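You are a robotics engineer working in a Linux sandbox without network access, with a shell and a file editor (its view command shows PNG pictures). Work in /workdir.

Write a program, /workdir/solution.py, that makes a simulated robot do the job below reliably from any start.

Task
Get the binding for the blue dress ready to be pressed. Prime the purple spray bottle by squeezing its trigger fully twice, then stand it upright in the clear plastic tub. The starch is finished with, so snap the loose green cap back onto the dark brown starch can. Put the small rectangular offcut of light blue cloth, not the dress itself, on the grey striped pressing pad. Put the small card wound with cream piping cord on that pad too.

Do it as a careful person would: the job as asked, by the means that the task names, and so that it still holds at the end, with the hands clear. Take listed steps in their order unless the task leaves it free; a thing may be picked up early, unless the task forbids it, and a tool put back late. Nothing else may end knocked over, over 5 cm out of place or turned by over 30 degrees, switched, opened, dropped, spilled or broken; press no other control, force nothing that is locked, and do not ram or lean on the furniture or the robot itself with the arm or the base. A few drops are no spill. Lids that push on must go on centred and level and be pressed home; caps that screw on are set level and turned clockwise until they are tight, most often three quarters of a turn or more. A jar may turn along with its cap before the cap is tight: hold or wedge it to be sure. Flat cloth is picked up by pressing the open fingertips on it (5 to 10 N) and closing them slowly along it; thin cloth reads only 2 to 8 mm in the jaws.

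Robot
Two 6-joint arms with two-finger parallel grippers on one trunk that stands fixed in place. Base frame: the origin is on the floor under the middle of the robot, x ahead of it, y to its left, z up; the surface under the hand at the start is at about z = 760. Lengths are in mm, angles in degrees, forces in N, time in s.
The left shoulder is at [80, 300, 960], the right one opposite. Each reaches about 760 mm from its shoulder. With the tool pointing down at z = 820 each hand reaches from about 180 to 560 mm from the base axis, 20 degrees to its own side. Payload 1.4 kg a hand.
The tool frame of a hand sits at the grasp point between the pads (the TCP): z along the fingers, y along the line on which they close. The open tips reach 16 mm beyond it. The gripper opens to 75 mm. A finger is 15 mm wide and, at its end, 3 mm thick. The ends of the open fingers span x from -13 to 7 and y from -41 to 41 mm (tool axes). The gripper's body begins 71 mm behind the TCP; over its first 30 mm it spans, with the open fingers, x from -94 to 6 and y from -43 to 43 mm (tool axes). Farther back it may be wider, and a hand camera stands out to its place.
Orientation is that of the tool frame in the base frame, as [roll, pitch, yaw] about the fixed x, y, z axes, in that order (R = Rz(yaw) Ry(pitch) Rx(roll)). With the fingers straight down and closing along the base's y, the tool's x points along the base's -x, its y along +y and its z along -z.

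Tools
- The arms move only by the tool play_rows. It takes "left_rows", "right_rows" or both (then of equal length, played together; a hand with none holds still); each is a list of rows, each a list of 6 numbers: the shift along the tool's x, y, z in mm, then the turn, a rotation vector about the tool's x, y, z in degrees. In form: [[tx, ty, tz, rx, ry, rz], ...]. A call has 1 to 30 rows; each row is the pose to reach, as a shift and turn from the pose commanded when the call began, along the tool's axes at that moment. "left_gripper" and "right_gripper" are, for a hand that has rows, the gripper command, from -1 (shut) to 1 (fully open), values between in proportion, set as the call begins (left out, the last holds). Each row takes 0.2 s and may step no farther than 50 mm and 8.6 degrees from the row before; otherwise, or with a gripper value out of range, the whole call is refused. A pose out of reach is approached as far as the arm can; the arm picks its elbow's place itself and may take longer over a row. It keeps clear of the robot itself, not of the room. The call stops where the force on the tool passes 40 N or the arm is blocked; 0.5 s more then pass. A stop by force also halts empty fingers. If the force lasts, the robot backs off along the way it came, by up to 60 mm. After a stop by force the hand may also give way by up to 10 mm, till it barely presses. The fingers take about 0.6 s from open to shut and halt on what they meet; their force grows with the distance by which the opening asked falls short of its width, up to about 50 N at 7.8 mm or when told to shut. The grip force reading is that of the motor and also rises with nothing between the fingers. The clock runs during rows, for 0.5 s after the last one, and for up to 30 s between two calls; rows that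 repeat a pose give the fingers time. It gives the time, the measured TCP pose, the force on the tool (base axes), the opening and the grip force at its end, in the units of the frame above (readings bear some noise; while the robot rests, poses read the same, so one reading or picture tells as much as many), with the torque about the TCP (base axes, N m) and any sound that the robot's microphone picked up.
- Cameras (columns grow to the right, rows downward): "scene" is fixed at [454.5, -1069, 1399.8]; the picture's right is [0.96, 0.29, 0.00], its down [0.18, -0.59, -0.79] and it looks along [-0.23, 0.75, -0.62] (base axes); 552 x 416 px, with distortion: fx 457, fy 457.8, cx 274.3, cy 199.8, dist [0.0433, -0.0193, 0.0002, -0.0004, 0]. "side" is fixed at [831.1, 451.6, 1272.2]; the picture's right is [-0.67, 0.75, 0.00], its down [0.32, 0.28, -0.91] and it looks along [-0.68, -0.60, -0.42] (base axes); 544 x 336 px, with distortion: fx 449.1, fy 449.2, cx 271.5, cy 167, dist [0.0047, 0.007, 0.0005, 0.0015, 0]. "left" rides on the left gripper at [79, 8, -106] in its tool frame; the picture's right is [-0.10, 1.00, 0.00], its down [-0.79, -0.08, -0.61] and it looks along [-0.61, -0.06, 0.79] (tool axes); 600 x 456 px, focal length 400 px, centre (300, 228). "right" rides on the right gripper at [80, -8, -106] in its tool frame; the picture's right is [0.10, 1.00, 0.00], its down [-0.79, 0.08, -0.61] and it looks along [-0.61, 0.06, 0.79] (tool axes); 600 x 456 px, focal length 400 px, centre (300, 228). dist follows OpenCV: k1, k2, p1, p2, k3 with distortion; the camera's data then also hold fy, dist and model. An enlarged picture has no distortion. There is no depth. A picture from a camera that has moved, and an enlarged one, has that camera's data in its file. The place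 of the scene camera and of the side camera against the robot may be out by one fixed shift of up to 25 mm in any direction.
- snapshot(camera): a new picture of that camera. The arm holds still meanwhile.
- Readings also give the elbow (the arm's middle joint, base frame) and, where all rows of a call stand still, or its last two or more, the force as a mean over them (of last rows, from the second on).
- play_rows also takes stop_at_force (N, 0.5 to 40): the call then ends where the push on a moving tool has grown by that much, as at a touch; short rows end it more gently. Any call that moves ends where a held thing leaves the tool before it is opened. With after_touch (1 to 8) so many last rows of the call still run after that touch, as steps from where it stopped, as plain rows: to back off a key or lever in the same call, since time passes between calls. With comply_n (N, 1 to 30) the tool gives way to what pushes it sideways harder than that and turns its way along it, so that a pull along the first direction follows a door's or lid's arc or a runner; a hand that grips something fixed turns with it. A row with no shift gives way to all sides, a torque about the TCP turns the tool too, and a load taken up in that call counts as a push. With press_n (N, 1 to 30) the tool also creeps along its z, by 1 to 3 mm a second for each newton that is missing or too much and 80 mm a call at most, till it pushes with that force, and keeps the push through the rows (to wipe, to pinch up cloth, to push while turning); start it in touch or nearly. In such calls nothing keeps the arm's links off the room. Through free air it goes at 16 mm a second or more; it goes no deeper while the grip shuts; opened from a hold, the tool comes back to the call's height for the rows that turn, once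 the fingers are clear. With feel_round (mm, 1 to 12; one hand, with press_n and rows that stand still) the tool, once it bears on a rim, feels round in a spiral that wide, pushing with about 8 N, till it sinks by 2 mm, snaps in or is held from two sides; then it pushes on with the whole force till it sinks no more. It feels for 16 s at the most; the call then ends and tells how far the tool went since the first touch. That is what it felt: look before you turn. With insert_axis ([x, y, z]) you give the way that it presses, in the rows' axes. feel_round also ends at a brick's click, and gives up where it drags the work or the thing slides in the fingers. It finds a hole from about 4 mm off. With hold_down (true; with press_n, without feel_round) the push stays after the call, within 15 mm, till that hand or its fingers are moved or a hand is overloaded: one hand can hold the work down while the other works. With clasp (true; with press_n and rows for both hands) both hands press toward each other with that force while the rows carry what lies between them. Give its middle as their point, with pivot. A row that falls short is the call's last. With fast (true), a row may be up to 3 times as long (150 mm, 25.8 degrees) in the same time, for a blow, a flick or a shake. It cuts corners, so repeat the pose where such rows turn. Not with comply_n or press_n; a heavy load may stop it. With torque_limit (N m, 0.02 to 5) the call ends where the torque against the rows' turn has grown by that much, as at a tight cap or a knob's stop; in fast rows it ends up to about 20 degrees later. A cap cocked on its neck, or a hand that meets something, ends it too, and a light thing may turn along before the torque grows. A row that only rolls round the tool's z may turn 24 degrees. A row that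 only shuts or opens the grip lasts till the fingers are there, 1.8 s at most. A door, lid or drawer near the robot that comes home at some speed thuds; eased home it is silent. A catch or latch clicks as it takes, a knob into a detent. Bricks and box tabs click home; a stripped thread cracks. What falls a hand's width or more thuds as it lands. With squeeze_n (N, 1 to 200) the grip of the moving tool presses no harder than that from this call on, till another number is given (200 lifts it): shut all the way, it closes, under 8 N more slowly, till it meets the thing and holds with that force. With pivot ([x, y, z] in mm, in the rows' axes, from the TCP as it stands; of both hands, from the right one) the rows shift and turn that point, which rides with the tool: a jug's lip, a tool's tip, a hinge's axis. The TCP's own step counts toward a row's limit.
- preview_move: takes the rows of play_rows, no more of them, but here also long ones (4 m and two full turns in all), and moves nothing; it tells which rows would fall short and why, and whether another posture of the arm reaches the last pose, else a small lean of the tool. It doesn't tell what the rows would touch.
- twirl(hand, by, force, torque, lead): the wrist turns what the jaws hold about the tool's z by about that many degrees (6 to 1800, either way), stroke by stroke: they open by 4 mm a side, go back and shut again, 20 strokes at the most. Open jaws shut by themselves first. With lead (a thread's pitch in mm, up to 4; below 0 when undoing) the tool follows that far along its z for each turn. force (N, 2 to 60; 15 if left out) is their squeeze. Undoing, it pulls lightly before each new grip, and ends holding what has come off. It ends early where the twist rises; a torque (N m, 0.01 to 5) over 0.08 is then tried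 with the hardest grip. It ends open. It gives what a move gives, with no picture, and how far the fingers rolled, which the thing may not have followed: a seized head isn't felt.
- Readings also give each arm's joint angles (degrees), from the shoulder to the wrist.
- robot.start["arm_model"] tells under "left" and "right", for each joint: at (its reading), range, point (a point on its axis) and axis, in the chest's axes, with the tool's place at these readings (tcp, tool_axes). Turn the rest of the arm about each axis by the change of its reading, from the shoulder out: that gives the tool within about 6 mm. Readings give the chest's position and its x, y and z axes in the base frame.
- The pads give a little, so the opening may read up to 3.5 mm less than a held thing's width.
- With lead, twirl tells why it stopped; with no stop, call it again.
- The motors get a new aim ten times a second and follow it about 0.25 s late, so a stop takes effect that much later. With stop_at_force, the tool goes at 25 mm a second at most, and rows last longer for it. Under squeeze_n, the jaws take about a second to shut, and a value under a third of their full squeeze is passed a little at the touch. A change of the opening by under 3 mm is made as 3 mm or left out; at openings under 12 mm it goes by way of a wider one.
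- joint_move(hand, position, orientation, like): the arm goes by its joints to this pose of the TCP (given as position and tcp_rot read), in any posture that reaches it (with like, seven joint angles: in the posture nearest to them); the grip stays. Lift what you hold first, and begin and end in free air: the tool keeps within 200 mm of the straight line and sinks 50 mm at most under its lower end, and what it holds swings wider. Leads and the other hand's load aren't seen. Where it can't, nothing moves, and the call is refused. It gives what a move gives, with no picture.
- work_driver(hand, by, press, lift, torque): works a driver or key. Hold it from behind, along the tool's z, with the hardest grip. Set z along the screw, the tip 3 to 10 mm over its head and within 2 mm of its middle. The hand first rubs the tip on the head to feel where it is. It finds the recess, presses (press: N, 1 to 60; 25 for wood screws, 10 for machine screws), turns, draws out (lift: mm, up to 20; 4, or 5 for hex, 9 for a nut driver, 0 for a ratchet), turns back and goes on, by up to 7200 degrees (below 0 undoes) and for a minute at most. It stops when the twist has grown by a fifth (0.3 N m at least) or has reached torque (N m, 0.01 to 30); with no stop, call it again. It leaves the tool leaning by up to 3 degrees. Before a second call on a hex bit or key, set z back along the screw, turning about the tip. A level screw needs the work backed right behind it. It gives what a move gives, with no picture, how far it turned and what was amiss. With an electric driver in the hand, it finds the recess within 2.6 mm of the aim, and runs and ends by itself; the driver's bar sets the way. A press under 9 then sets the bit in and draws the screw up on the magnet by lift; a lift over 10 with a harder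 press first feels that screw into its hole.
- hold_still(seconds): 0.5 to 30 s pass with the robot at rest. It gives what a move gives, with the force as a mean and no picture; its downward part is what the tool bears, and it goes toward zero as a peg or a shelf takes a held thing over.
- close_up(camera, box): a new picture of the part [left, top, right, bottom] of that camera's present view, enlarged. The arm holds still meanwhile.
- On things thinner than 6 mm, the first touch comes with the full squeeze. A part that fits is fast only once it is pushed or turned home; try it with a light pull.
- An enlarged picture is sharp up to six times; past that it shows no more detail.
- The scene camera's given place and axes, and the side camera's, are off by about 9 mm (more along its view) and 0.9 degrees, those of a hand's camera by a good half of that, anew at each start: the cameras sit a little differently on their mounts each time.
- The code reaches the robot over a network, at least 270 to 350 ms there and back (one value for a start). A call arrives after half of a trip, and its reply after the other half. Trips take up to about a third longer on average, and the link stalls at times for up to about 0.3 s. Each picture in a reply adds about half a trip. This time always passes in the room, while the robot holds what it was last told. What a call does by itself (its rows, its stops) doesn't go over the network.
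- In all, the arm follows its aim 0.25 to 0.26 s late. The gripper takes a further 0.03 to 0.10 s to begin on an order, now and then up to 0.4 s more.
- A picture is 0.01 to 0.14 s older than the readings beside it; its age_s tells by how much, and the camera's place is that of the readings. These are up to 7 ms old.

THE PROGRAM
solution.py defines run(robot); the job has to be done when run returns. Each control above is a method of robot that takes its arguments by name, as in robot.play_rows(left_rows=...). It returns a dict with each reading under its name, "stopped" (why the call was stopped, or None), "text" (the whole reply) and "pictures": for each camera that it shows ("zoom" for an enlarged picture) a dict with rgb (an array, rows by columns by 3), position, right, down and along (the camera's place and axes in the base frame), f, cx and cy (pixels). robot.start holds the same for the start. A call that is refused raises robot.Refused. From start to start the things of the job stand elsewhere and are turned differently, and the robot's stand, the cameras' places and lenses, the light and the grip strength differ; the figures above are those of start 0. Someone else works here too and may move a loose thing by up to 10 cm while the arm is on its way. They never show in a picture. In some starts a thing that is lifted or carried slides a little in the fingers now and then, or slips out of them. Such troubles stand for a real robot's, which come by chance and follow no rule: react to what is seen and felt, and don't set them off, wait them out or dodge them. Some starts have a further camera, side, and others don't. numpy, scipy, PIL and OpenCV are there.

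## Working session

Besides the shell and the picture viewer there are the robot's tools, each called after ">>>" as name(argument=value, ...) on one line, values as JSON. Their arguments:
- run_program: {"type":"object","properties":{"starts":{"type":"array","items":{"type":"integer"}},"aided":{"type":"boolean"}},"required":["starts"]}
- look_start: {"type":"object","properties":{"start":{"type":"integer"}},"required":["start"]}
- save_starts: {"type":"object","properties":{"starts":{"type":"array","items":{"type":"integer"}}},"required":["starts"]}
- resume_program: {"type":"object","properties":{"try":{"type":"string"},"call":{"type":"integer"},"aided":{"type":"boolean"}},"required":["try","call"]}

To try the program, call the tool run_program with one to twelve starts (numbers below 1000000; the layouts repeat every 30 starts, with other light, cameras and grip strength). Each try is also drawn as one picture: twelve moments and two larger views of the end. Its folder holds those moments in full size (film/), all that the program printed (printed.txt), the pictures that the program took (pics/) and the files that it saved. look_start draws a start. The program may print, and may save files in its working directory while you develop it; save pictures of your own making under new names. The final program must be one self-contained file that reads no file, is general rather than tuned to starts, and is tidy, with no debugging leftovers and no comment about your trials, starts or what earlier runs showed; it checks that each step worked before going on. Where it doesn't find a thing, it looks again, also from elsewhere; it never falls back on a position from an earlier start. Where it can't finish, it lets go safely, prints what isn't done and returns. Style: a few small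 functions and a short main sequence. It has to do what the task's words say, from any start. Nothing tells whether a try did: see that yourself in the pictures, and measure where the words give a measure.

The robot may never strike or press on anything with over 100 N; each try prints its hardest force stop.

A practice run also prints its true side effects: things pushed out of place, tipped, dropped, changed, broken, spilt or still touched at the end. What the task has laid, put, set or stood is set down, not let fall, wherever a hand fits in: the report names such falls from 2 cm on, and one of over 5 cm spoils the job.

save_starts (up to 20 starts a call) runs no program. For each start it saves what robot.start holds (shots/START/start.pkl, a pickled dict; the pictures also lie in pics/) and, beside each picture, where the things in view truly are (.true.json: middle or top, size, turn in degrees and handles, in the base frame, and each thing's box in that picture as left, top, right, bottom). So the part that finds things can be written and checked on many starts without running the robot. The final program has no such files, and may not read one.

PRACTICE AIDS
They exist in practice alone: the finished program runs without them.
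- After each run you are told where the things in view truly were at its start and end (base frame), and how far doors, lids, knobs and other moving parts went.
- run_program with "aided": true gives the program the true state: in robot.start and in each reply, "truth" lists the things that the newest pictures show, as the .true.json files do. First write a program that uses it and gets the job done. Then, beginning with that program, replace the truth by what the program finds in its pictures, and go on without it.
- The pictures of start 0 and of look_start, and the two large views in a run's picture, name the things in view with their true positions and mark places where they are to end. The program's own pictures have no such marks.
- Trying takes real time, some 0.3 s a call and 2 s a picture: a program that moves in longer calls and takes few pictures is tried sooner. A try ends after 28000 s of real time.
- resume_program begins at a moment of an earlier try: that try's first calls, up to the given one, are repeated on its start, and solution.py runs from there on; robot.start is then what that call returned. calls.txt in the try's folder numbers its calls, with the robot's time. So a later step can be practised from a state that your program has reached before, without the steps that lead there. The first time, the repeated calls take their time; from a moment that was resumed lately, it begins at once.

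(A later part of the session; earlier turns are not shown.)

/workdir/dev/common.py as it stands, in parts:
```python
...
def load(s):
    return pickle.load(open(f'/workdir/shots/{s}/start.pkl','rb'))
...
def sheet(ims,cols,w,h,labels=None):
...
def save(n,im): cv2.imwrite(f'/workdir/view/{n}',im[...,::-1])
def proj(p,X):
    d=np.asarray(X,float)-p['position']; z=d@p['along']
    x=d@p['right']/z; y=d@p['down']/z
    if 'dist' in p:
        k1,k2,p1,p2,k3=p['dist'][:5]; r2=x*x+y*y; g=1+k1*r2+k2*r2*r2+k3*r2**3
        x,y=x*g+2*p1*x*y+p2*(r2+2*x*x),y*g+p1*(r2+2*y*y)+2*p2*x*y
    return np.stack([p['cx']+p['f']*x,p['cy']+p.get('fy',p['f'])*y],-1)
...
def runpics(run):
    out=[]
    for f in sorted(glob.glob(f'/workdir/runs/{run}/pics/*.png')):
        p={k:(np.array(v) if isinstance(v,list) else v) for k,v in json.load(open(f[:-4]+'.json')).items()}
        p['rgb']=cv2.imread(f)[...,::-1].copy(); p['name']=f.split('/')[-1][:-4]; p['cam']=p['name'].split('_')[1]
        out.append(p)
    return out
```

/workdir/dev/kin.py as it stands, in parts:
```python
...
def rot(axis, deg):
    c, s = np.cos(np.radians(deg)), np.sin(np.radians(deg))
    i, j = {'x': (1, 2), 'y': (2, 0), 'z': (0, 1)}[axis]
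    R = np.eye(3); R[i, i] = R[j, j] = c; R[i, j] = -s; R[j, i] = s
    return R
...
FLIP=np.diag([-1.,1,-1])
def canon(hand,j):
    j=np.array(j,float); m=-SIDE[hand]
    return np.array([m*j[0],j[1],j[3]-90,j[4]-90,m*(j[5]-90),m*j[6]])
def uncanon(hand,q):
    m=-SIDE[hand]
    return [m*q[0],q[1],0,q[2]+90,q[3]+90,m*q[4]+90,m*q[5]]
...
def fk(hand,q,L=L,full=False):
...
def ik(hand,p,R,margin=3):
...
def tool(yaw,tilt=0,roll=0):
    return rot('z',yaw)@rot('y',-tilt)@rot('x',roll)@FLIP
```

View /workdir/view/z.png

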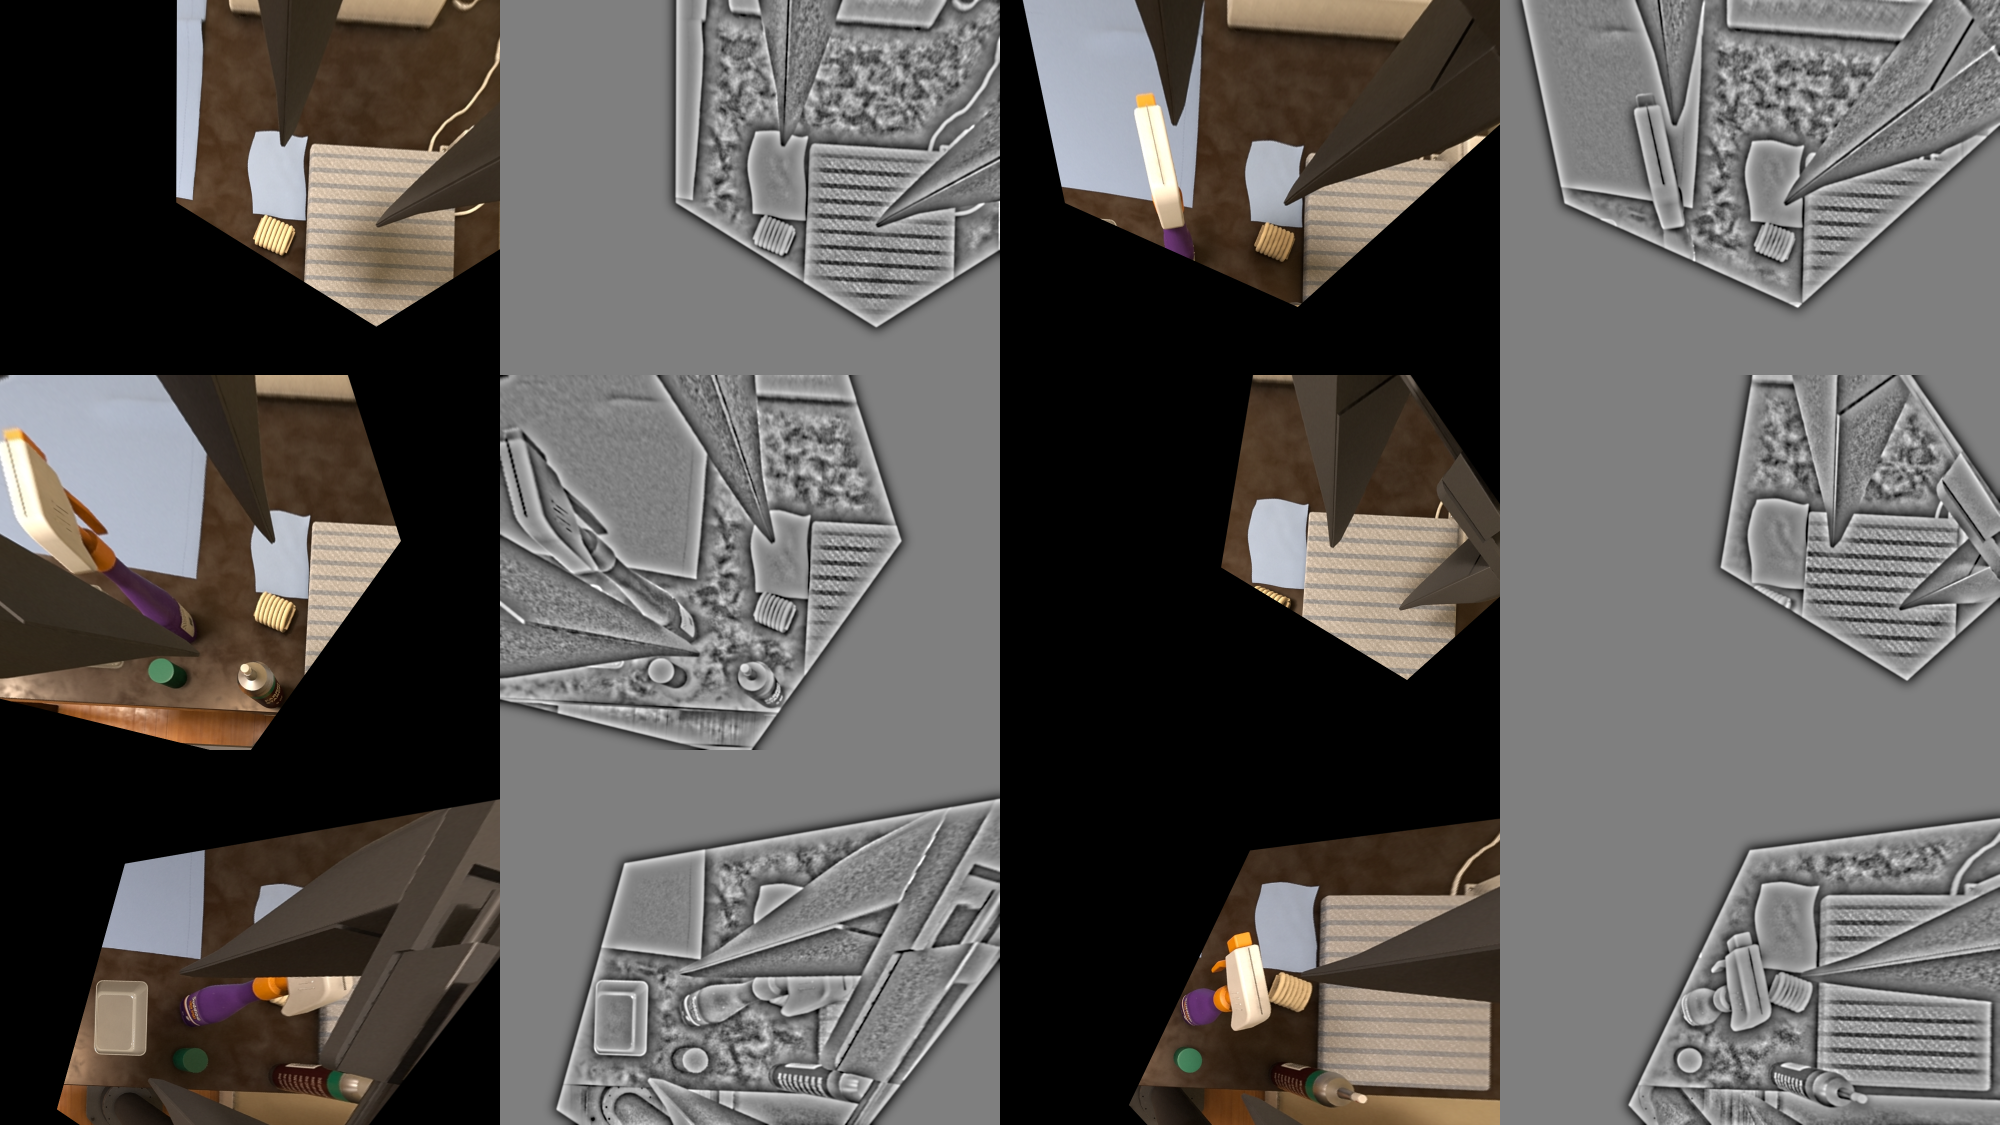

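```bash
cd /workdir/dev; cat > ba0.py <<'E'
from common import *
from kin import *
import sys,time
from scipy.optimize import least_squares
from scipy.sparse import lil_matrix
run=sys.argv[1]
P=[p for p in runpics(run) if p['cam'] in('left','right')]
RES=1.5; X0,Y0=150,-600; NX,NY=540,800
gx,gy=np.meshgrid(X0+RES*np.arange(NX),Y0+RES*np.arange(NY)); G=np.stack([gx,gy,760+0*gx],-1)
def gmask(h):
    m=np.ones((456,600),np.uint8)
    poly=np.array([[0,456],[0,325],[120,225],[170,150],[215,150],[200,375],[300,385],[305,420],[375,425],[370,165],[420,165],[470,255],[600,370],[600,456]])
    if h=='left': poly[:,0]=600-poly[:,0]
    cv2.fillPoly(m,[poly],0); return m
for p in P:
    p['R0']=np.c_[p['right'],p['down'],p['along']]; U,_,V=np.linalg.svd(p['R0']); p['R0']=U@V; p['c0']=p['position'].copy(); p['R']=p['R0']; p['c']=p['c0']
    b=cv2.GaussianBlur(p['rgb'].astype(np.float32),(0,0),1.5)+4
    rg=np.log(b[...,0]/b[...,1]); gb=np.log(b[...,1]/b[...,2])
    m=(rg>.12)&(rg<.55)&(gb>.03)&(gb<.5)&(b[...,1]<115)&(gmask(p['cam'])>0)
    m=cv2.morphologyEx(m.astype(np.uint8),cv2.MORPH_CLOSE,np.ones((3,3)))
    p['m']=cv2.erode(m,np.ones((7,7))); p['g']=np.log(p['rgb'].astype(np.float32).mean(2)+8)
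def rectify(p):
    d=(G-p['c'])@p['R']; z=np.maximum(d[...,2],1); u=(300+p['f']*d[...,0]/z-.5).astype(np.float32); v=(228+p['f']*d[...,1]/z-.5).astype(np.float32)
    g=cv2.remap(cv2.GaussianBlur(p['g'],(0,0),.8),u,v,cv2.INTER_LINEAR); m=cv2.remap(p['m'],u,v,cv2.INTER_NEAREST).astype(np.float32)
    m*=np.linalg.norm(G-p['c'],axis=2)<2.6*(p['c'][2]-760)
    bl=lambda a,s:cv2.GaussianBlur(a*m,(0,0),s)/(cv2.GaussianBlur(m,(0,0),s)+1e-4)
    g=bl(g,1)-bl(g,5); g=g/np.sqrt(bl(g*g,7)+.01**2)*m
    return g.astype(np.float32),m
def topix(p,xy):
    d=(np.c_[X0+RES*xy[:,0],Y0+RES*xy[:,1],np.full(len(xy),760.)]-p['c'])@p['R']; return d/d[:,2:]
def match(A,B,S,H=14):
    (a,ma),(b,mb)=A,B; ok=cv2.blur(ma*mb,(2*H+1,2*H+1))>.7; o=[]
    for y in range(H+S,NY-H-S,14):
        for x in range(H+S,NX-H-S,14):
            if not ok[y,x]: continue
            r=cv2.matchTemplate(b[y-H-S:y+H+S+1,x-H-S:x+H+S+1],a[y-H:y+H+1,x-H:x+H+1],cv2.TM_CCORR_NORMED)
            _,v,_,(i,j)=cv2.minMaxLoc(r)
            if v<.6 or min(i,j)==0 or max(i,j)==2*S: continue
            sub=lambda l,c,r:(l-r)/(2*(l-2*c+r)-1e-9)
            o.append([x,y,x+i-S+sub(*r[j,i-1:i+2]),y+j-S+sub(*r[j-1:j+2,i])])
    o=np.array(o)
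    if len(o)<10: return None
    Hm,inl=cv2.findHomography(o[:,:2],o[:,2:],cv2.RANSAC,1.2)
    if inl is None or inl.sum()<10: return None
    return o[inl[:,0]>0]
N=len(P); x=np.zeros(6*N)
for S in (26,5):
    t=time.time(); Rr=[rectify(p) for p in P]; I=[];J=[];A=[];B=[]
    for i in range(N):
        for j in range(i):
            o=match(Rr[i],Rr[j],S)
            if o is None: continue
            o=o[np.random.permutation(len(o))[:20]]
            I+=[i]*len(o);J+=[j]*len(o);A.append(topix(P[i],o[:,:2]));B.append(topix(P[j],o[:,2:]))
    I=np.array(I);J=np.array(J);A=np.vstack(A);B=np.vstack(B); print(len(I),time.time()-t)
    c0=np.array([p['c0'] for p in P]);R0=np.array([p['R0'] for p in P])
    def poses(x): x=x.reshape(-1,6); return c0+x[:,:3],Rot.from_rotvec(np.radians(x[:,3:])).as_matrix()@R0
    def res(x,xj=None):
        c,R=poses(x); c2,R2=poses(x if xj is None else xj)
        d=np.einsum('nij,nj->ni',R[I],A); X=c[I]+d*((760-c[I,2])/d[:,2])[:,None]; e=np.einsum('nji,nj->ni',R2[J],X-c2[J])
        return (e[:,:2]/e[:,2:]-B[:,:2])*400
    from scipy.sparse import coo_matrix
    for it in range(12):
        r=res(x); w=1/np.sqrt(1+(r**2).sum(1)/(max(.7,20/2**it))**2); rows=[];cols=[];vals=[]
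        for k in range(6):
            dx=np.zeros((N,6));dx[:,k]=1e-4;dx=dx.ravel()
            for D,idx in(((res(x+dx,x)-r)/1e-4,I),((res(x,x+dx)-r)/1e-4,J)):
                rows.append(np.arange(r.size));cols.append(np.repeat(idx*6+k,2));vals.append((D*w[:,None]).ravel())
        Jm=coo_matrix((np.concatenate(vals),(np.concatenate(rows),np.concatenate(cols))),shape=(r.size,6*N)).tocsr()
        W=np.tile([1/8**2]*3+[1/3**2]*3,N)
        Hs=(Jm.T@Jm).toarray()+np.diag(W)
        x=x-np.linalg.solve(Hs,Jm.T@(r*w[:,None]).ravel()+W*x)
    print('median px',np.median(np.linalg.norm(r,axis=1)))
    c,R=poses(x)
    for p,a,b in zip(P,c,R): p['c'],p['R']=a,b
np.set_printoptions(precision=2,suppress=True,linewidth=150)
for i,p in enumerate(P):
    p['n']=((I==i)|(J==i)).sum(); p['H']=Hs[6*i:6*i+6,6*i:6*i+6]
    if len(sys.argv)>2: print(p['name'],p['n'],x[6*i:6*i+6])
    del p['m'],p['g']
pickle.dump(P,open(f'ba_{run}.pkl','wb'))
E
python3 ba0.py 005_start3 v;  python3 ba0.py 005_start4 & python3 ba0.py 005_start11; wait
```

```text
14612 10.752089500427246
median px 0.43636249057152166
16898 16.37264132499695
median px 0.38180855356360677
000_left 400 [ 2.61 -1.17  0.63  1.54 -0.06  0.94]
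000_right 904 [-3.97  1.16 -3.46 -1.33 -1.96  2.28]
004_right 960 [-6.46  2.87 -4.89 -2.16 -1.44  2.07]
008_right 827 [ 0.61  1.95  4.37 -1.11 -0.11  2.07]
011_right 559 [-3.12  2.02 -7.48 -2.15 -2.7   1.59]
015_right 822 [-0.84 -0.01  2.15 -1.09 -0.58  2.19]
019_right 353 [ 2.07  1.83  2.4  -1.28 -1.73  2.  ]
022_right 907 [-2.57 -0.36  0.75 -1.9  -1.06  2.23]
026_right 605 [ 0.94  2.66  3.33 -1.34 -1.09  2.19]
030_right 951 [-4.31  1.98 -6.33 -2.28 -2.12  1.83]
033_right 639 [-6.01  3.48 -4.41 -2.61 -0.8   1.72]
037_right 691 [ 1.8  -1.28  3.86 -1.67 -1.07  1.73]
040_right 834 [-4.65  2.15 -6.1  -1.59 -2.56  1.87]
044_right 564 [ 0.24  5.72  4.97 -1.41  0.56  2.  ]
048_right 677 [ 0.33  4.16  5.51 -1.63  0.17  1.83]
051_right 724 [ 1.62  0.91  4.57 -1.32  0.03  2.13]
055_right 815 [ 0.3   0.94  0.52 -1.59 -1.47  2.1 ]
059_right 717 [-0.65  0.33 -4.7  -1.27 -2.61  1.94]
064_right 644 [-1.11 -0.95  1.08 -0.86 -0.85  2.3 ]
067_right 582 [-1.11  0.67  3.96 -1.08 -0.15  2.17]
071_right 594 [-2.93 -0.06  1.6  -1.41 -0.43  2.17]
074_right 751 [-5.38  0.06 -2.26 -1.93 -1.31  1.63]
078_right 522 [-6.75  0.52 -0.53 -1.68 -0.22  1.93]
082_right 573 [-6.65  1.52 -1.77 -1.27 -1.48  2.29]
085_right 306 [-4.59 -0.98 -1.47 -0.66 -1.09  2.43]
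089_right 448 [-5.91 -0.93  0.07 -1.7  -0.19  2.14]
092_right 698 [-6.2   0.16 -1.1  -1.78 -0.81  2.22]
096_right 674 [-0.79  1.84  4.88 -1.4  -0.01  2.1 ]
101_left 531 [ 1.99  0.85  2.12  1.04 -0.73  1.23]
104_left 516 [ 1.84  0.97  2.61  1.11 -0.18  1.09]
108_left 706 [ 1.66  2.83  1.84  1.01 -0.78  1.19]
111_left 757 [ 2.97 -1.49 -0.21  0.97  0.34  1.1 ]
115_left 515 [ 1.65 -1.09  0.86  1.08  0.18  0.89]
119_left 821 [ 3.27 -3.03  2.83  0.86 -0.08  0.93]
122_left 968 [ 1.41 -0.22  1.84  1.34 -0.17  1.19]
126_left 778 [ 2.9  -0.38 -1.82  1.   -0.3   1.06]
129_left 702 [ 3.62 -1.04  1.4   0.9   0.71  0.84]
133_left 695 [-0.52  1.56  2.3   1.52 -0.87  1.19]
136_left 838 [ 1.61 -0.71  2.37  1.25 -0.06  1.01]
139_left 765 [ 1.29 -0.37  3.34  1.6   0.74  1.04]
143_left 737 [ 1.19  2.3   4.85  1.94 -0.25  1.03]
146_left 818 [ 0.3  -0.83  0.87  1.42  0.54  0.8 ]
150_left 781 [ 1.84  0.53 -0.08  1.    0.49  0.76]
153_left 754 [ 2.15 -1.03 -2.09  1.96  0.28  0.76]
158_left 448 [ 4.1  -2.11  1.99  1.12  1.1   1.05]
161_left 182 [ 3.95 -3.33  2.02  0.71  0.92  1.07]
165_left 66 [ 1.24 -2.82 -0.07  0.87 -0.62  1.24]
168_left 481 [ 5.51 -0.8   2.8   0.8   1.39  0.82]
171_left 414 [ 3.83 -2.11  2.97  1.12  0.78  0.78]
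175_left 578 [ 3.97 -3.48  2.32  0.93  0.95  0.91]
178_left 114 [ 1.58 -4.93 -0.04  1.47 -1.08  0.63]
181_left 474 [ 4.11 -1.95  4.84  0.87  1.53  1.03]
185_left 234 [ 5.14 -3.71  2.25  0.86  0.7   0.76]
188_left 382 [ 0.85 -4.81  2.98  0.89  0.43  1.45]
8418 8.520817756652832
median px 0.42374342968722456
10949 13.489538431167603
median px 0.3797713889200529
6384 9.072763204574585
median px 0.41604247829112395
13336 15.591416597366333
median px 0.4556902100272916
```

```bash
cd /workdir/dev; cat > fit0.py <<'E'
from common import *
from kin import *
import sys
from scipy.optimize import least_squares
np.set_printoptions(precision=2,suppress=True,linewidth=190)
def grav(h,q):
    p,R,P,A=fk(h,q,full=True)
    C=[(1.47,(P[1]+P[2])/2,1),(.98,(P[2]+P[3])/2,2),(.47,(P[3]+P[4])/2-A[4]*45,3),(.4,P[4]+R[:,2]*5,4),(.75,P[4]+R[:,2]*75,5)]
    return np.array([sum(A[j]@np.cross(c-P[j],[0,0,-9.81e-3*m]) for m,c,k in C if k>=j) for j in range(6)])
for run in sys.argv[1:]:
  s=int(run.split('start')[1]); d=load(s)
  PP=pickle.load(open(f'ba_{run}.pkl','rb'))
  for h in ['right','left']:
    P=[p for p in PP if p['cam']==h]
    p0,R0=fk(h,canon(h,d['arm_model'][h]['at'])); mp=R0.T@(P[0]['c0']-p0); mR=R0.T@P[0]['R0']
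    prev=None
    for p in P:
        R=p['R0']@mR.T; p['q']=ik(h,p['c0']-R@mp,R,-20); p['dir']=np.sign(p['q']-prev) if prev is not None else np.zeros(6); prev=p['q']; p['tau']=grav(h,p['q'])
    P=[p for p in P if p['n']>150]
    for name,feat in [('off',[]),('+grav',['tau']),('+dir',['dir']),('+gsign',['gs']),('+lin',['lin']),('grav+gsign',['tau','gs']),('grav+dir',['tau','dir'])]:
        for p in P: p['gs']=np.tanh(p['tau']/.05); p['lin']=p['q']/60
        def res(x):
            o=[]
            for p in P:
                dq=x[10:16]+sum(x[16+6*k:22+6*k]*p[f] for k,f in enumerate(feat))
                t,R=fk(h,p['q']+dq); c=t+R@(mp+x[4:7]); Rc=R@Rot.from_rotvec(np.radians(x[7:10])).as_matrix()@mR
                Gz=rot('z',x[2]); ct=Gz@(p['c']-[400,0,760])*(1+x[3]/100)+[400+x[0],x[1],760]
                o.append(np.r_[ct-c,4*np.degrees(Rot.from_matrix(Gz@p['R']@Rc.T).as_rotvec())])
            return np.r_[np.ravel(o),x*.1]
        r=least_squares(res,np.zeros(16+6*len(feat))); E=r.fun[:6*len(P)].reshape(-1,6)/[1,1,1,4,4,4]
        print(run,h,name.ljust(10),len(P),'rms',E.std(0),r.x[4:10],r.x[10:])
E
python3 fit0.py 005_start3 005_start4 005_start11
```

```text
005_start3 right off        27 rms [0.66 0.85 1.01 0.34 0.19 0.11] [ 2.18 -0.67 -1.13 -0.25 -0.74 -0.64] [ 0.72  0.06  0.24 -0.22  1.7  -1.81]
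005_start3 right +grav      27 rms [0.58 0.83 1.01 0.33 0.15 0.11] [ 2.22 -0.71 -0.55 -0.25 -0.69 -0.62] [ 0.72 -0.19 -1.97 -0.33  1.7  -1.88 -0.    0.02  0.39  0.45  0.45  0.  ]
005_start3 right +dir       27 rms [0.59 0.73 1.01 0.32 0.19 0.08] [ 2.14 -0.65 -0.86 -0.24 -0.73 -0.63] [ 0.74  0.04  0.29 -0.24  1.71 -1.79 -0.07 -0.01 -0.06 -0.08 -0.07 -0.06]
005_start3 right +gsign     27 rms [0.62 0.84 1.   0.33 0.16 0.11] [ 2.25 -0.69 -0.81 -0.24 -0.72 -0.63] [ 0.72  0.01  0.1  -1.12  1.72 -1.84  0.    0.01  0.1   0.99  0.09  0.  ]
005_start3 right +lin       27 rms [0.7  0.87 0.91 0.34 0.16 0.11] [ 1.93 -0.63 -0.55 -0.26 -0.73 -0.66] [ 0.75 -0.04  0.4  -0.47  1.72 -1.77 -0.02 -0.14 -0.36 -0.53 -0.22 -0.05]
005_start3 right grav+gsign 27 rms [0.57 0.82 1.01 0.32 0.15 0.12] [ 2.17 -0.71 -0.5  -0.24 -0.74 -0.62] [ 0.71 -0.09 -0.92 -0.69  1.72 -1.88 -0.    0.02  0.37  0.28 -1.58 -0.   -0.   -0.09 -0.92  0.48  0.31  0.  ]
005_start3 right grav+dir   27 rms [0.52 0.72 1.02 0.32 0.17 0.09] [ 2.16 -0.69 -0.56 -0.24 -0.71 -0.62] [ 0.74 -0.1  -1.85 -0.36  1.69 -1.84 -0.    0.01  0.38  0.35  0.02  0.   -0.07 -0.02 -0.05 -0.05 -0.07 -0.05]
005_start3 left off        25 rms [0.69 0.83 0.9  0.26 0.13 0.17] [-0.33 -0.4  -3.38 -0.15  0.31 -0.51] [-0.21 -0.14  0.98 -0.41 -1.27 -1.33]
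005_start3 left +grav      25 rms [0.66 0.82 0.86 0.26 0.11 0.17] [-0.22 -0.33 -2.92 -0.15  0.32 -0.53] [-0.16 -0.44  2.31 -0.54 -1.24 -1.22  0.    0.02 -0.23  0.51  0.38  0.  ]
005_start3 left +dir       25 rms [0.69 0.82 0.86 0.26 0.12 0.15] [-0.34 -0.39 -3.31 -0.15  0.33 -0.5 ] [-0.21 -0.22  1.12 -0.48 -1.26 -1.31 -0.05  0.01 -0.05 -0.   -0.04 -0.02]
005_start3 left +gsign     25 rms [0.69 0.83 0.9  0.26 0.13 0.17] [-0.34 -0.4  -3.39 -0.15  0.31 -0.51] [-0.21 -0.07  0.49 -0.23 -1.27 -1.33 -0.   -0.07  0.49 -0.18 -0.01  0.  ]
005_start3 left +lin       25 rms [0.69 0.82 0.85 0.26 0.1  0.17] [-0.45 -0.41 -2.94 -0.14  0.31 -0.49] [-0.14 -0.35  1.12 -0.44 -1.26 -1.31  0.1   0.08 -0.17 -0.18 -0.18  0.03]
005_start3 left grav+gsign 25 rms [0.66 0.82 0.86 0.26 0.11 0.16] [-0.21 -0.33 -2.97 -0.17  0.32 -0.53] [-0.16 -0.21  1.04 -0.25 -1.21 -1.22  0.    0.02 -0.19  0.48  1.93 -0.   -0.   -0.21  1.04 -0.29 -0.21  0.  ]
005_start3 left grav+dir   25 rms [0.67 0.81 0.83 0.26 0.12 0.15] [-0.26 -0.35 -3.05 -0.16  0.33 -0.52] [-0.18 -0.37  2.44 -0.67 -1.24 -1.24 -0.    0.01 -0.23  0.52  0.23 -0.   -0.05 -0.   -0.05  0.01 -0.03 -0.01]
005_start4 right off        27 rms [0.56 0.77 0.88 0.25 0.14 0.13] [ 0.65 -0.72 -0.91 -0.28  0.   -1.49] [ 0.68  0.18 -0.23 -1.91 -0.39 -2.96]
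005_start4 right +grav      27 rms [0.51 0.76 0.87 0.24 0.1  0.13] [ 0.7  -0.75 -0.39 -0.29  0.06 -1.48] [ 0.67 -0.09 -2.66 -1.93 -0.38 -3.02  0.    0.02  0.43  0.24  0.7   0.  ]
005_start4 right +dir       27 rms [0.52 0.67 0.85 0.23 0.14 0.08] [ 0.65 -0.71 -0.79 -0.27  0.01 -1.49] [ 0.69  0.17 -0.16 -1.96 -0.39 -2.95 -0.07 -0.01 -0.05 -0.04 -0.09 -0.06]
005_start4 right +gsign     27 rms [0.52 0.77 0.85 0.24 0.11 0.13] [ 0.72 -0.74 -0.57 -0.27  0.03 -1.48] [ 0.67  0.07 -0.15 -2.57 -0.37 -2.99 -0.    0.07 -0.15  0.76  0.13  0.  ]
005_start4 right +lin       27 rms [0.57 0.77 0.83 0.24 0.12 0.13] [ 0.4  -0.68 -0.53 -0.3   0.04 -1.51] [ 0.7   0.04  0.02 -2.15 -0.36 -2.94 -0.04 -0.12 -0.36 -0.29 -0.37 -0.03]
005_start4 right grav+gsign 27 rms [0.5  0.76 0.82 0.23 0.1  0.13] [ 0.66 -0.76 -0.34 -0.27  0.02 -1.47] [ 0.67 -0.04 -1.21 -2.36 -0.37 -3.03  0.    0.02  0.39  0.   -1.36  0.    0.   -0.04 -1.21  0.59  0.32  0.  ]
005_start4 right grav+dir   27 rms [0.48 0.67 0.84 0.23 0.12 0.08] [ 0.66 -0.74 -0.51 -0.27  0.04 -1.48] [ 0.69  0.01 -2.4  -2.03 -0.4  -2.99 -0.    0.01  0.4   0.22  0.18  0.   -0.07 -0.01 -0.05 -0.01 -0.09 -0.06]
005_start4 left off        21 rms [1.53 0.89 1.55 0.24 0.14 0.24] [-3.68 -0.1   0.91 -0.02 -0.72 -0.4 ] [-0.52  0.4  -0.69 -2.55 -0.07 -0.1 ]
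005_start4 left +grav      21 rms [1.54 0.87 1.52 0.24 0.15 0.24] [-3.68 -0.12  0.86 -0.02 -0.72 -0.4 ] [-0.54  0.55 -0.03 -2.67 -0.08 -0.14 -0.   -0.01 -0.12  0.19  0.09  0.  ]
005_start4 left +dir       21 rms [1.42 0.88 1.54 0.25 0.15 0.24] [-3.79 -0.08  1.17 -0.03 -0.75 -0.42] [-0.53  0.36 -0.63 -2.59 -0.06 -0.07 -0.03 -0.07 -0.09 -0.1   0.01  0.  ]
005_start4 left +gsign     21 rms [1.54 0.89 1.55 0.24 0.14 0.24] [-3.69 -0.1   0.84 -0.02 -0.72 -0.39] [-0.51  0.2  -0.34 -1.29 -0.06 -0.1  -0.    0.2  -0.34 -1.28 -0.02  0.  ]
005_start4 left +lin       21 rms [1.53 0.84 1.47 0.24 0.14 0.23] [-3.88 -0.2   1.52 -0.01 -0.74 -0.34] [-0.44  0.32 -0.55 -2.75 -0.1  -0.23  0.32 -0.25 -0.34 -0.55  0.06 -0.02]
005_start4 left grav+gsign 21 rms [1.52 0.85 1.5  0.24 0.16 0.24] [-3.67 -0.12  0.77 -0.02 -0.73 -0.4 ] [-0.55  0.28 -0.13 -1.34 -0.06 -0.15  0.   -0.01 -0.08  0.15  2.32 -0.    0.    0.28 -0.13 -1.32 -0.28  0.  ]
005_start4 left grav+dir   21 rms [1.42 0.85 1.51 0.25 0.17 0.23] [-3.8  -0.1   1.09 -0.03 -0.74 -0.42] [-0.55  0.51  0.71 -2.7  -0.06 -0.11  0.   -0.01 -0.24  0.11  0.31 -0.   -0.04 -0.05 -0.09 -0.1   0.03 -0.  ]
005_start11 right off        18 rms [0.77 0.94 1.57 0.31 0.1  0.17] [-4.32  0.68  0.17  0.05 -0.9  -2.32] [ 0.26  0.13  0.69 -0.77  0.85 -1.51]
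005_start11 right +grav      18 rms [0.7  0.93 1.59 0.3  0.11 0.17] [-4.29  0.65  0.63  0.06 -0.87 -2.31] [ 0.26  0.08  0.9  -0.98  0.85 -1.56 -0.    0.   -0.04  0.55  0.58  0.  ]
005_start11 right +dir       18 rms [0.61 1.02 1.5  0.3  0.13 0.15] [-4.34  0.7   0.3   0.01 -0.88 -2.35] [ 0.26  0.06  0.76 -0.78  0.89 -1.48 -0.03  0.04 -0.04 -0.1   0.   -0.  ]
005_start11 right +gsign     18 rms [0.76 0.94 1.55 0.31 0.11 0.17] [-4.33  0.68  0.42  0.05 -0.9  -2.32] [ 0.27  0.06  0.32 -0.13  0.87 -1.51  0.    0.06  0.32 -0.58  0.1   0.  ]
005_start11 right +lin       18 rms [0.83 0.9  1.52 0.3  0.08 0.17] [-4.68  0.72  0.29  0.05 -0.87 -2.35] [ 0.25 -0.05  1.17 -1.11  0.87 -1.51  0.04 -0.35 -0.61  0.05 -0.35 -0.  ]
005_start11 right grav+gsign 18 rms [0.7  0.93 1.58 0.29 0.11 0.17] [-4.34  0.66  0.62  0.06 -0.9  -2.31] [ 0.27  0.04  0.55  0.93  0.86 -1.55 -0.    0.   -0.08  0.56 -0.87  0.    0.    0.04  0.55 -1.91  0.2   0.  ]
005_start11 right grav+dir   18 rms [0.6  1.01 1.47 0.28 0.16 0.14] [-4.32  0.7   0.52  0.03 -0.87 -2.35] [ 0.27  0.23  1.54 -0.88  0.9  -1.48 -0.   -0.02 -0.15  0.27  1.16  0.   -0.03  0.07 -0.03 -0.08  0.08 -0.01]
005_start11 left off        25 rms [0.65 1.18 1.36 0.19 0.18 0.13] [-1.43 -0.22  2.74 -0.04 -0.43 -0.39] [-0.28 -0.08  0.13 -1.39  1.22 -0.7 ]
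005_start11 left +grav      25 rms [0.52 1.21 1.26 0.18 0.11 0.14] [-0.96 -0.1   3.41 -0.03 -0.38 -0.44] [-0.19 -0.6   1.37 -1.47  1.25 -0.54  0.    0.04 -0.22  0.62  1.35  0.  ]
005_start11 left +dir       25 rms [0.57 1.11 1.26 0.16 0.17 0.13] [-1.22 -0.21  2.68 -0.06 -0.39 -0.39] [-0.27 -0.2   0.31 -1.49  1.22 -0.69 -0.07  0.02 -0.08 -0.07 -0.13 -0.06]
005_start11 left +gsign     25 rms [0.65 1.19 1.33 0.17 0.17 0.14] [-1.36 -0.23  2.93 -0.02 -0.41 -0.39] [-0.29 -0.04  0.03 -1.38  1.21 -0.71 -0.   -0.04  0.03  0.04  0.12  0.  ]
005_start11 left +lin       25 rms [0.62 1.19 1.24 0.18 0.11 0.14] [-1.4  -0.21  3.67 -0.04 -0.4  -0.39] [-0.23 -0.3   0.11 -1.41  1.24 -0.66  0.06  0.13 -0.17 -0.54 -0.76 -0.02]
005_start11 left grav+gsign 25 rms [0.52 1.2  1.23 0.19 0.11 0.13] [-0.98 -0.1   3.38 -0.05 -0.37 -0.44] [-0.19 -0.3   0.55 -0.77  1.27 -0.53  0.    0.04 -0.18  0.57  2.59 -0.    0.   -0.3   0.55 -0.69 -0.19  0.  ]
005_start11 left grav+dir   25 rms [0.51 1.11 1.2  0.17 0.13 0.13] [-0.88 -0.12  3.05 -0.06 -0.37 -0.42] [-0.2  -0.56  2.53 -1.61  1.25 -0.58 -0.    0.02 -0.39  0.5   1.09 -0.   -0.07 -0.   -0.08 -0.08 -0.06 -0.06]
```

```bash
cd /workdir/dev; python3 -c "
from common import *
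r=range(10,40)
save('z.png',sheet([load(s)['pictures']['right']['rgb'] for s in r],6,333,253,list(r)))
"
```

```text
(no output)
```

View /workdir/view/z.png

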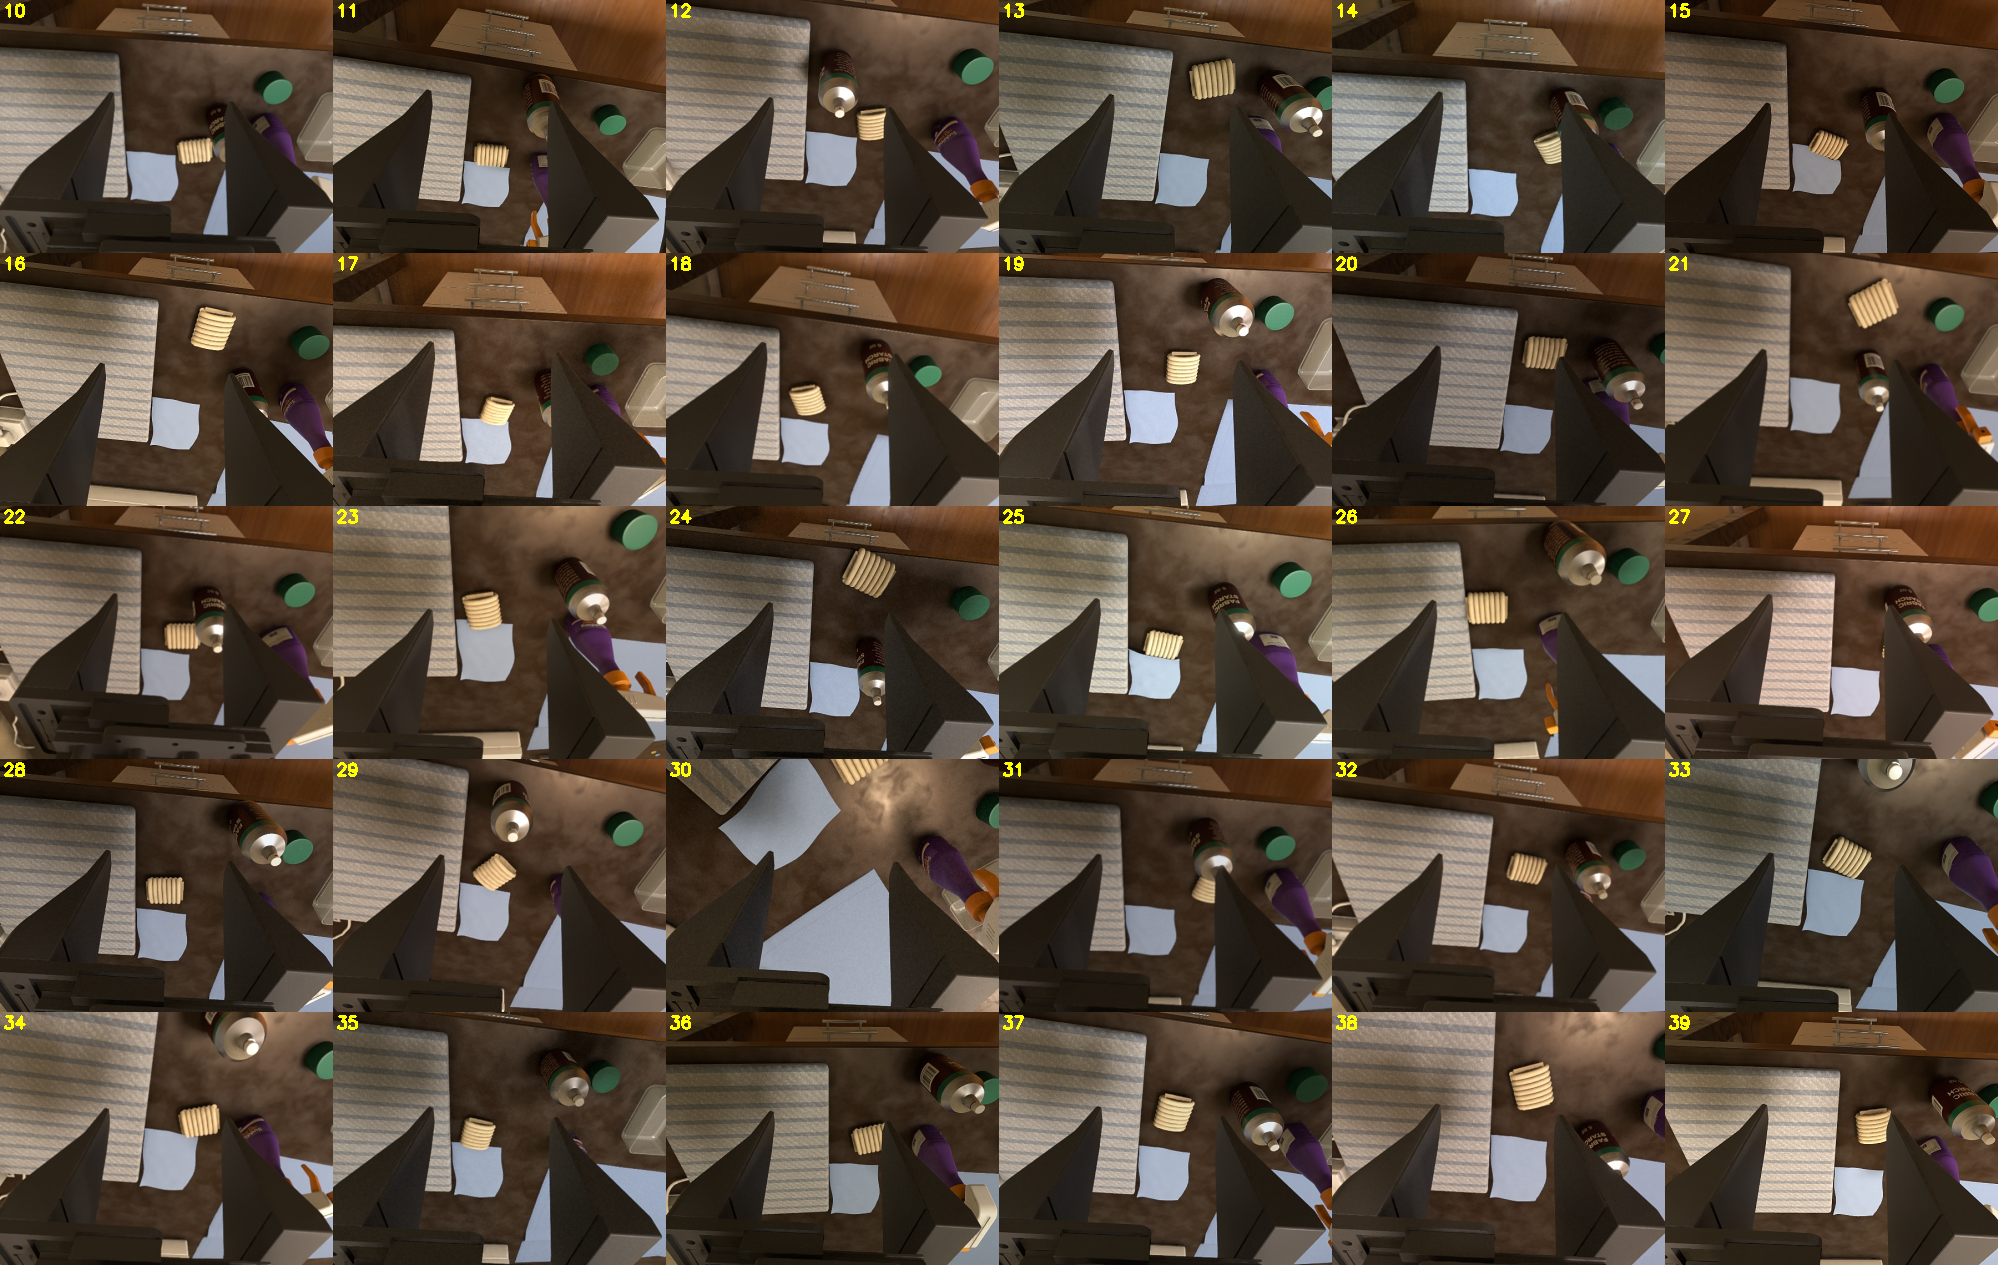

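```bash
cd /workdir; cat dev/kin.py > solution.py; cat >> solution.py <<'E'
import pickle
def run(robot):
    S=robot.start
    def go(h,p,R):
        q=ik(h,np.array(p,float),R)
        return robot.joint_move(hand=h,position=list(map(float,p)),orientation=Rot.from_matrix(R).as_euler('xyz',degrees=True).tolist(),like=list(map(float,uncanon(h,q))))
    def zoom(cam,X,r):
        p=S['pictures'][cam]; d=np.array(X,float)-p['position']; z=d@p['along']; H,W=p['rgb'].shape[:2]
        u=[p['cx']+p['f']*(d@p['right'])/z,p['cy']+p['f']*(d@p['down'])/z]; h=r*p['f']/z
        return robot.close_up(camera=cam,box=[int(max(0,u[0]-h)),int(max(0,u[1]-h)),int(min(W,u[0]+h)),int(min(H,u[1]+h))])['pictures']['zoom']
    G=[]
    X=np.array([400,430,880.]); v=X+[0,0,50]-S['pictures']['side']['position']; v/=np.linalg.norm(v)
    az=np.degrees(np.arctan2(v[1],v[0])); el=np.degrees(np.arcsin(-v[2]))
    go('left',[330,450,1010],tool(20,10))
    for yaw in (90,180,135,45,10):
        R=rot('z',az)@rot('y',el)@rot('z',yaw)@FLIP
        if ik('left',X,R) is None: print('no',yaw); continue
        go('left',X,R)
        r=robot.hold_still(seconds=0.5)
        G.append(dict(r=r,pics=[zoom('side',X+R@[-30,0,-40],75),zoom('side',X+R@[-20,0,-120],190)]))
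    go('left',[330,450,1010],tool(20,10))
    go('right',[400,-310,900],tool(0,0))
    go('right',[400,-310,830],tool(0,-20))
    H=[]
    for g in (1,.5,0,-.5,-1):
        r=robot.play_rows(right_rows=[[0]*6]*3,right_gripper=g)
        H.append(dict(r=r,pic=robot.snapshot(camera='right')['pictures']['right']))
    pickle.dump(dict(G=G,H=H),open('cal.pkl','wb'))
E
```

```text
(no output)
```

>>> run_program(starts=[3], aided=true)

```text
start 3: the program ran to its end; ended at 36 s after 34 calls; force stops 0; side effects: none; picture: runs/006_start3/film.png
truly, at the start (base frame, mm): small spray bottle middle [395.0, 80.0, 861.0], turned -165.0 degrees; small spray bottle trigger middle [424.0, 88.0, 918.0], turned to -0.0 degrees (shut 0.0, open 20.0); notions tub top [360.0, 230.0, 764.0], turned -4.0 degrees; starch can middle [264.0, -100.0, 823.0], turned -30.0 degrees; blue offcut middle [555.0, -104.0, 761.0], its own corners [[468.0, -164.0, 761.0], [635.0, -159.0, 767.0], [641.0, -54.0, 760.0], [474.0, -57.0, 760.0]], 100% lying open; pressing pad top [433.0, -310.0, 781.0], turned 0.0 degrees; card of piping cord middle [424.0, -101.0, 775.0], turned -110.0 degrees; spray button middle [264.0, -100.0, 891.0], slid to -0.0 (shut 0.0, open 2.0); starch can cap middle [290.0, 90.0, 777.0], turned -90.0 degrees; notions tub middle [360.0, 230.0, 785.0], turned 0.0 degrees; pressing pad middle [433.0, -310.0, 772.0], turned 0.0 degrees
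truly, at the end (base frame, mm): small spray bottle middle [395.0, 80.0, 861.0], turned -165.0 degrees; small spray bottle trigger middle [424.0, 88.0, 918.0], turned to -0.0 degrees (shut 0.0, open 20.0); notions tub top [360.0, 230.0, 764.0], turned -4.0 degrees; starch can middle [264.0, -100.0, 823.0], turned -30.0 degrees; blue offcut middle [555.0, -104.0, 761.0], its own corners [[468.0, -164.0, 761.0], [635.0, -159.0, 767.0], [641.0, -54.0, 760.0], [474.0, -57.0, 760.0]], 100% lying open; pressing pad top [433.0, -310.0, 781.0], turned 0.0 degrees; card of piping cord middle [424.0, -101.0, 775.0], turned -110.0 degrees; pressing pad middle [433.0, -310.0, 772.0], turned 0.0 degrees; spray button middle [264.0, -100.0, 891.0], slid to -0.0 (shut 0.0, open 2.0); marker pen middle [300.0, 550.0, 769.0], turned -90.0 degrees; sewing machine plug middle [600.0, -500.0, 809.0], turned -90.0 degrees; notions tub middle [360.0, 230.0, 785.0], turned 0.0 degrees; sewing machine cord middle [771.0, -496.0, 769.0]; starch can cap middle [290.0, 90.0, 777.0], turned -90.0 degrees
truly, parts that move: small spray bottle trigger turns from 0 (shut) to 20 (open) degrees: -0 at the start, -0 to -0 on the way, -0 at the end; spray button slides from 0 (shut) to 2 (open) mm: -0 at the start, -0 to -0 on the way, -0 at the end
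```

```bash
cd /workdir/dev; cat > t2.py <<'E'
from common import *
from kin import *
D=pickle.load(open(sorted(glob.glob('../runs/*/cal.pkl'))[-1],'rb'))
ims=[]
for k in (0,1):
  for g,ax in zip(D['G'][:2],(0,1)):
    r=g['r']; R=Rot.from_euler('xyz',r['left_tcp_rot'],degrees=True).as_matrix(); t=np.array(r['left_position']); p=g['pics'][k]
    s=[.2,.6][k]; a0=[[-140,-300],[-100,-300]][ax][k]; z0=[-100,-330][k]
    a,z=np.meshgrid(a0+s*np.arange(1000),z0+s*np.arange(640)); X=np.zeros(a.shape+(3,)); X[...,ax]=a; X[...,2]=z
    if ax==1 and k==1: X[...,0]=-44
    u=proj(p,X@R.T+t).astype(np.float32); im=cv2.remap(p['rgb'],u[...,0],u[...,1],cv2.INTER_CUBIC); im=np.uint8(255*(im/255)**.6)
    st=[20,50][k]
    for v in range(-300,300,st):
        i=int((v-a0)/s); j=int((v-z0)/s)
        cv2.line(im,(i,0),(i,640),(0,255,255),1); cv2.line(im,(0,j),(1000,j),(0,255,255),1); cv2.putText(im,str(v),(i+2,630),0,.5,(255,255,0)); cv2.putText(im,str(v),(2,j-2),0,.5,(255,255,0))
    ims.append(im)
save('z.png',sheet(ims,2,1000,640))
E
python3 t2.py
```

```text
(no output)
```

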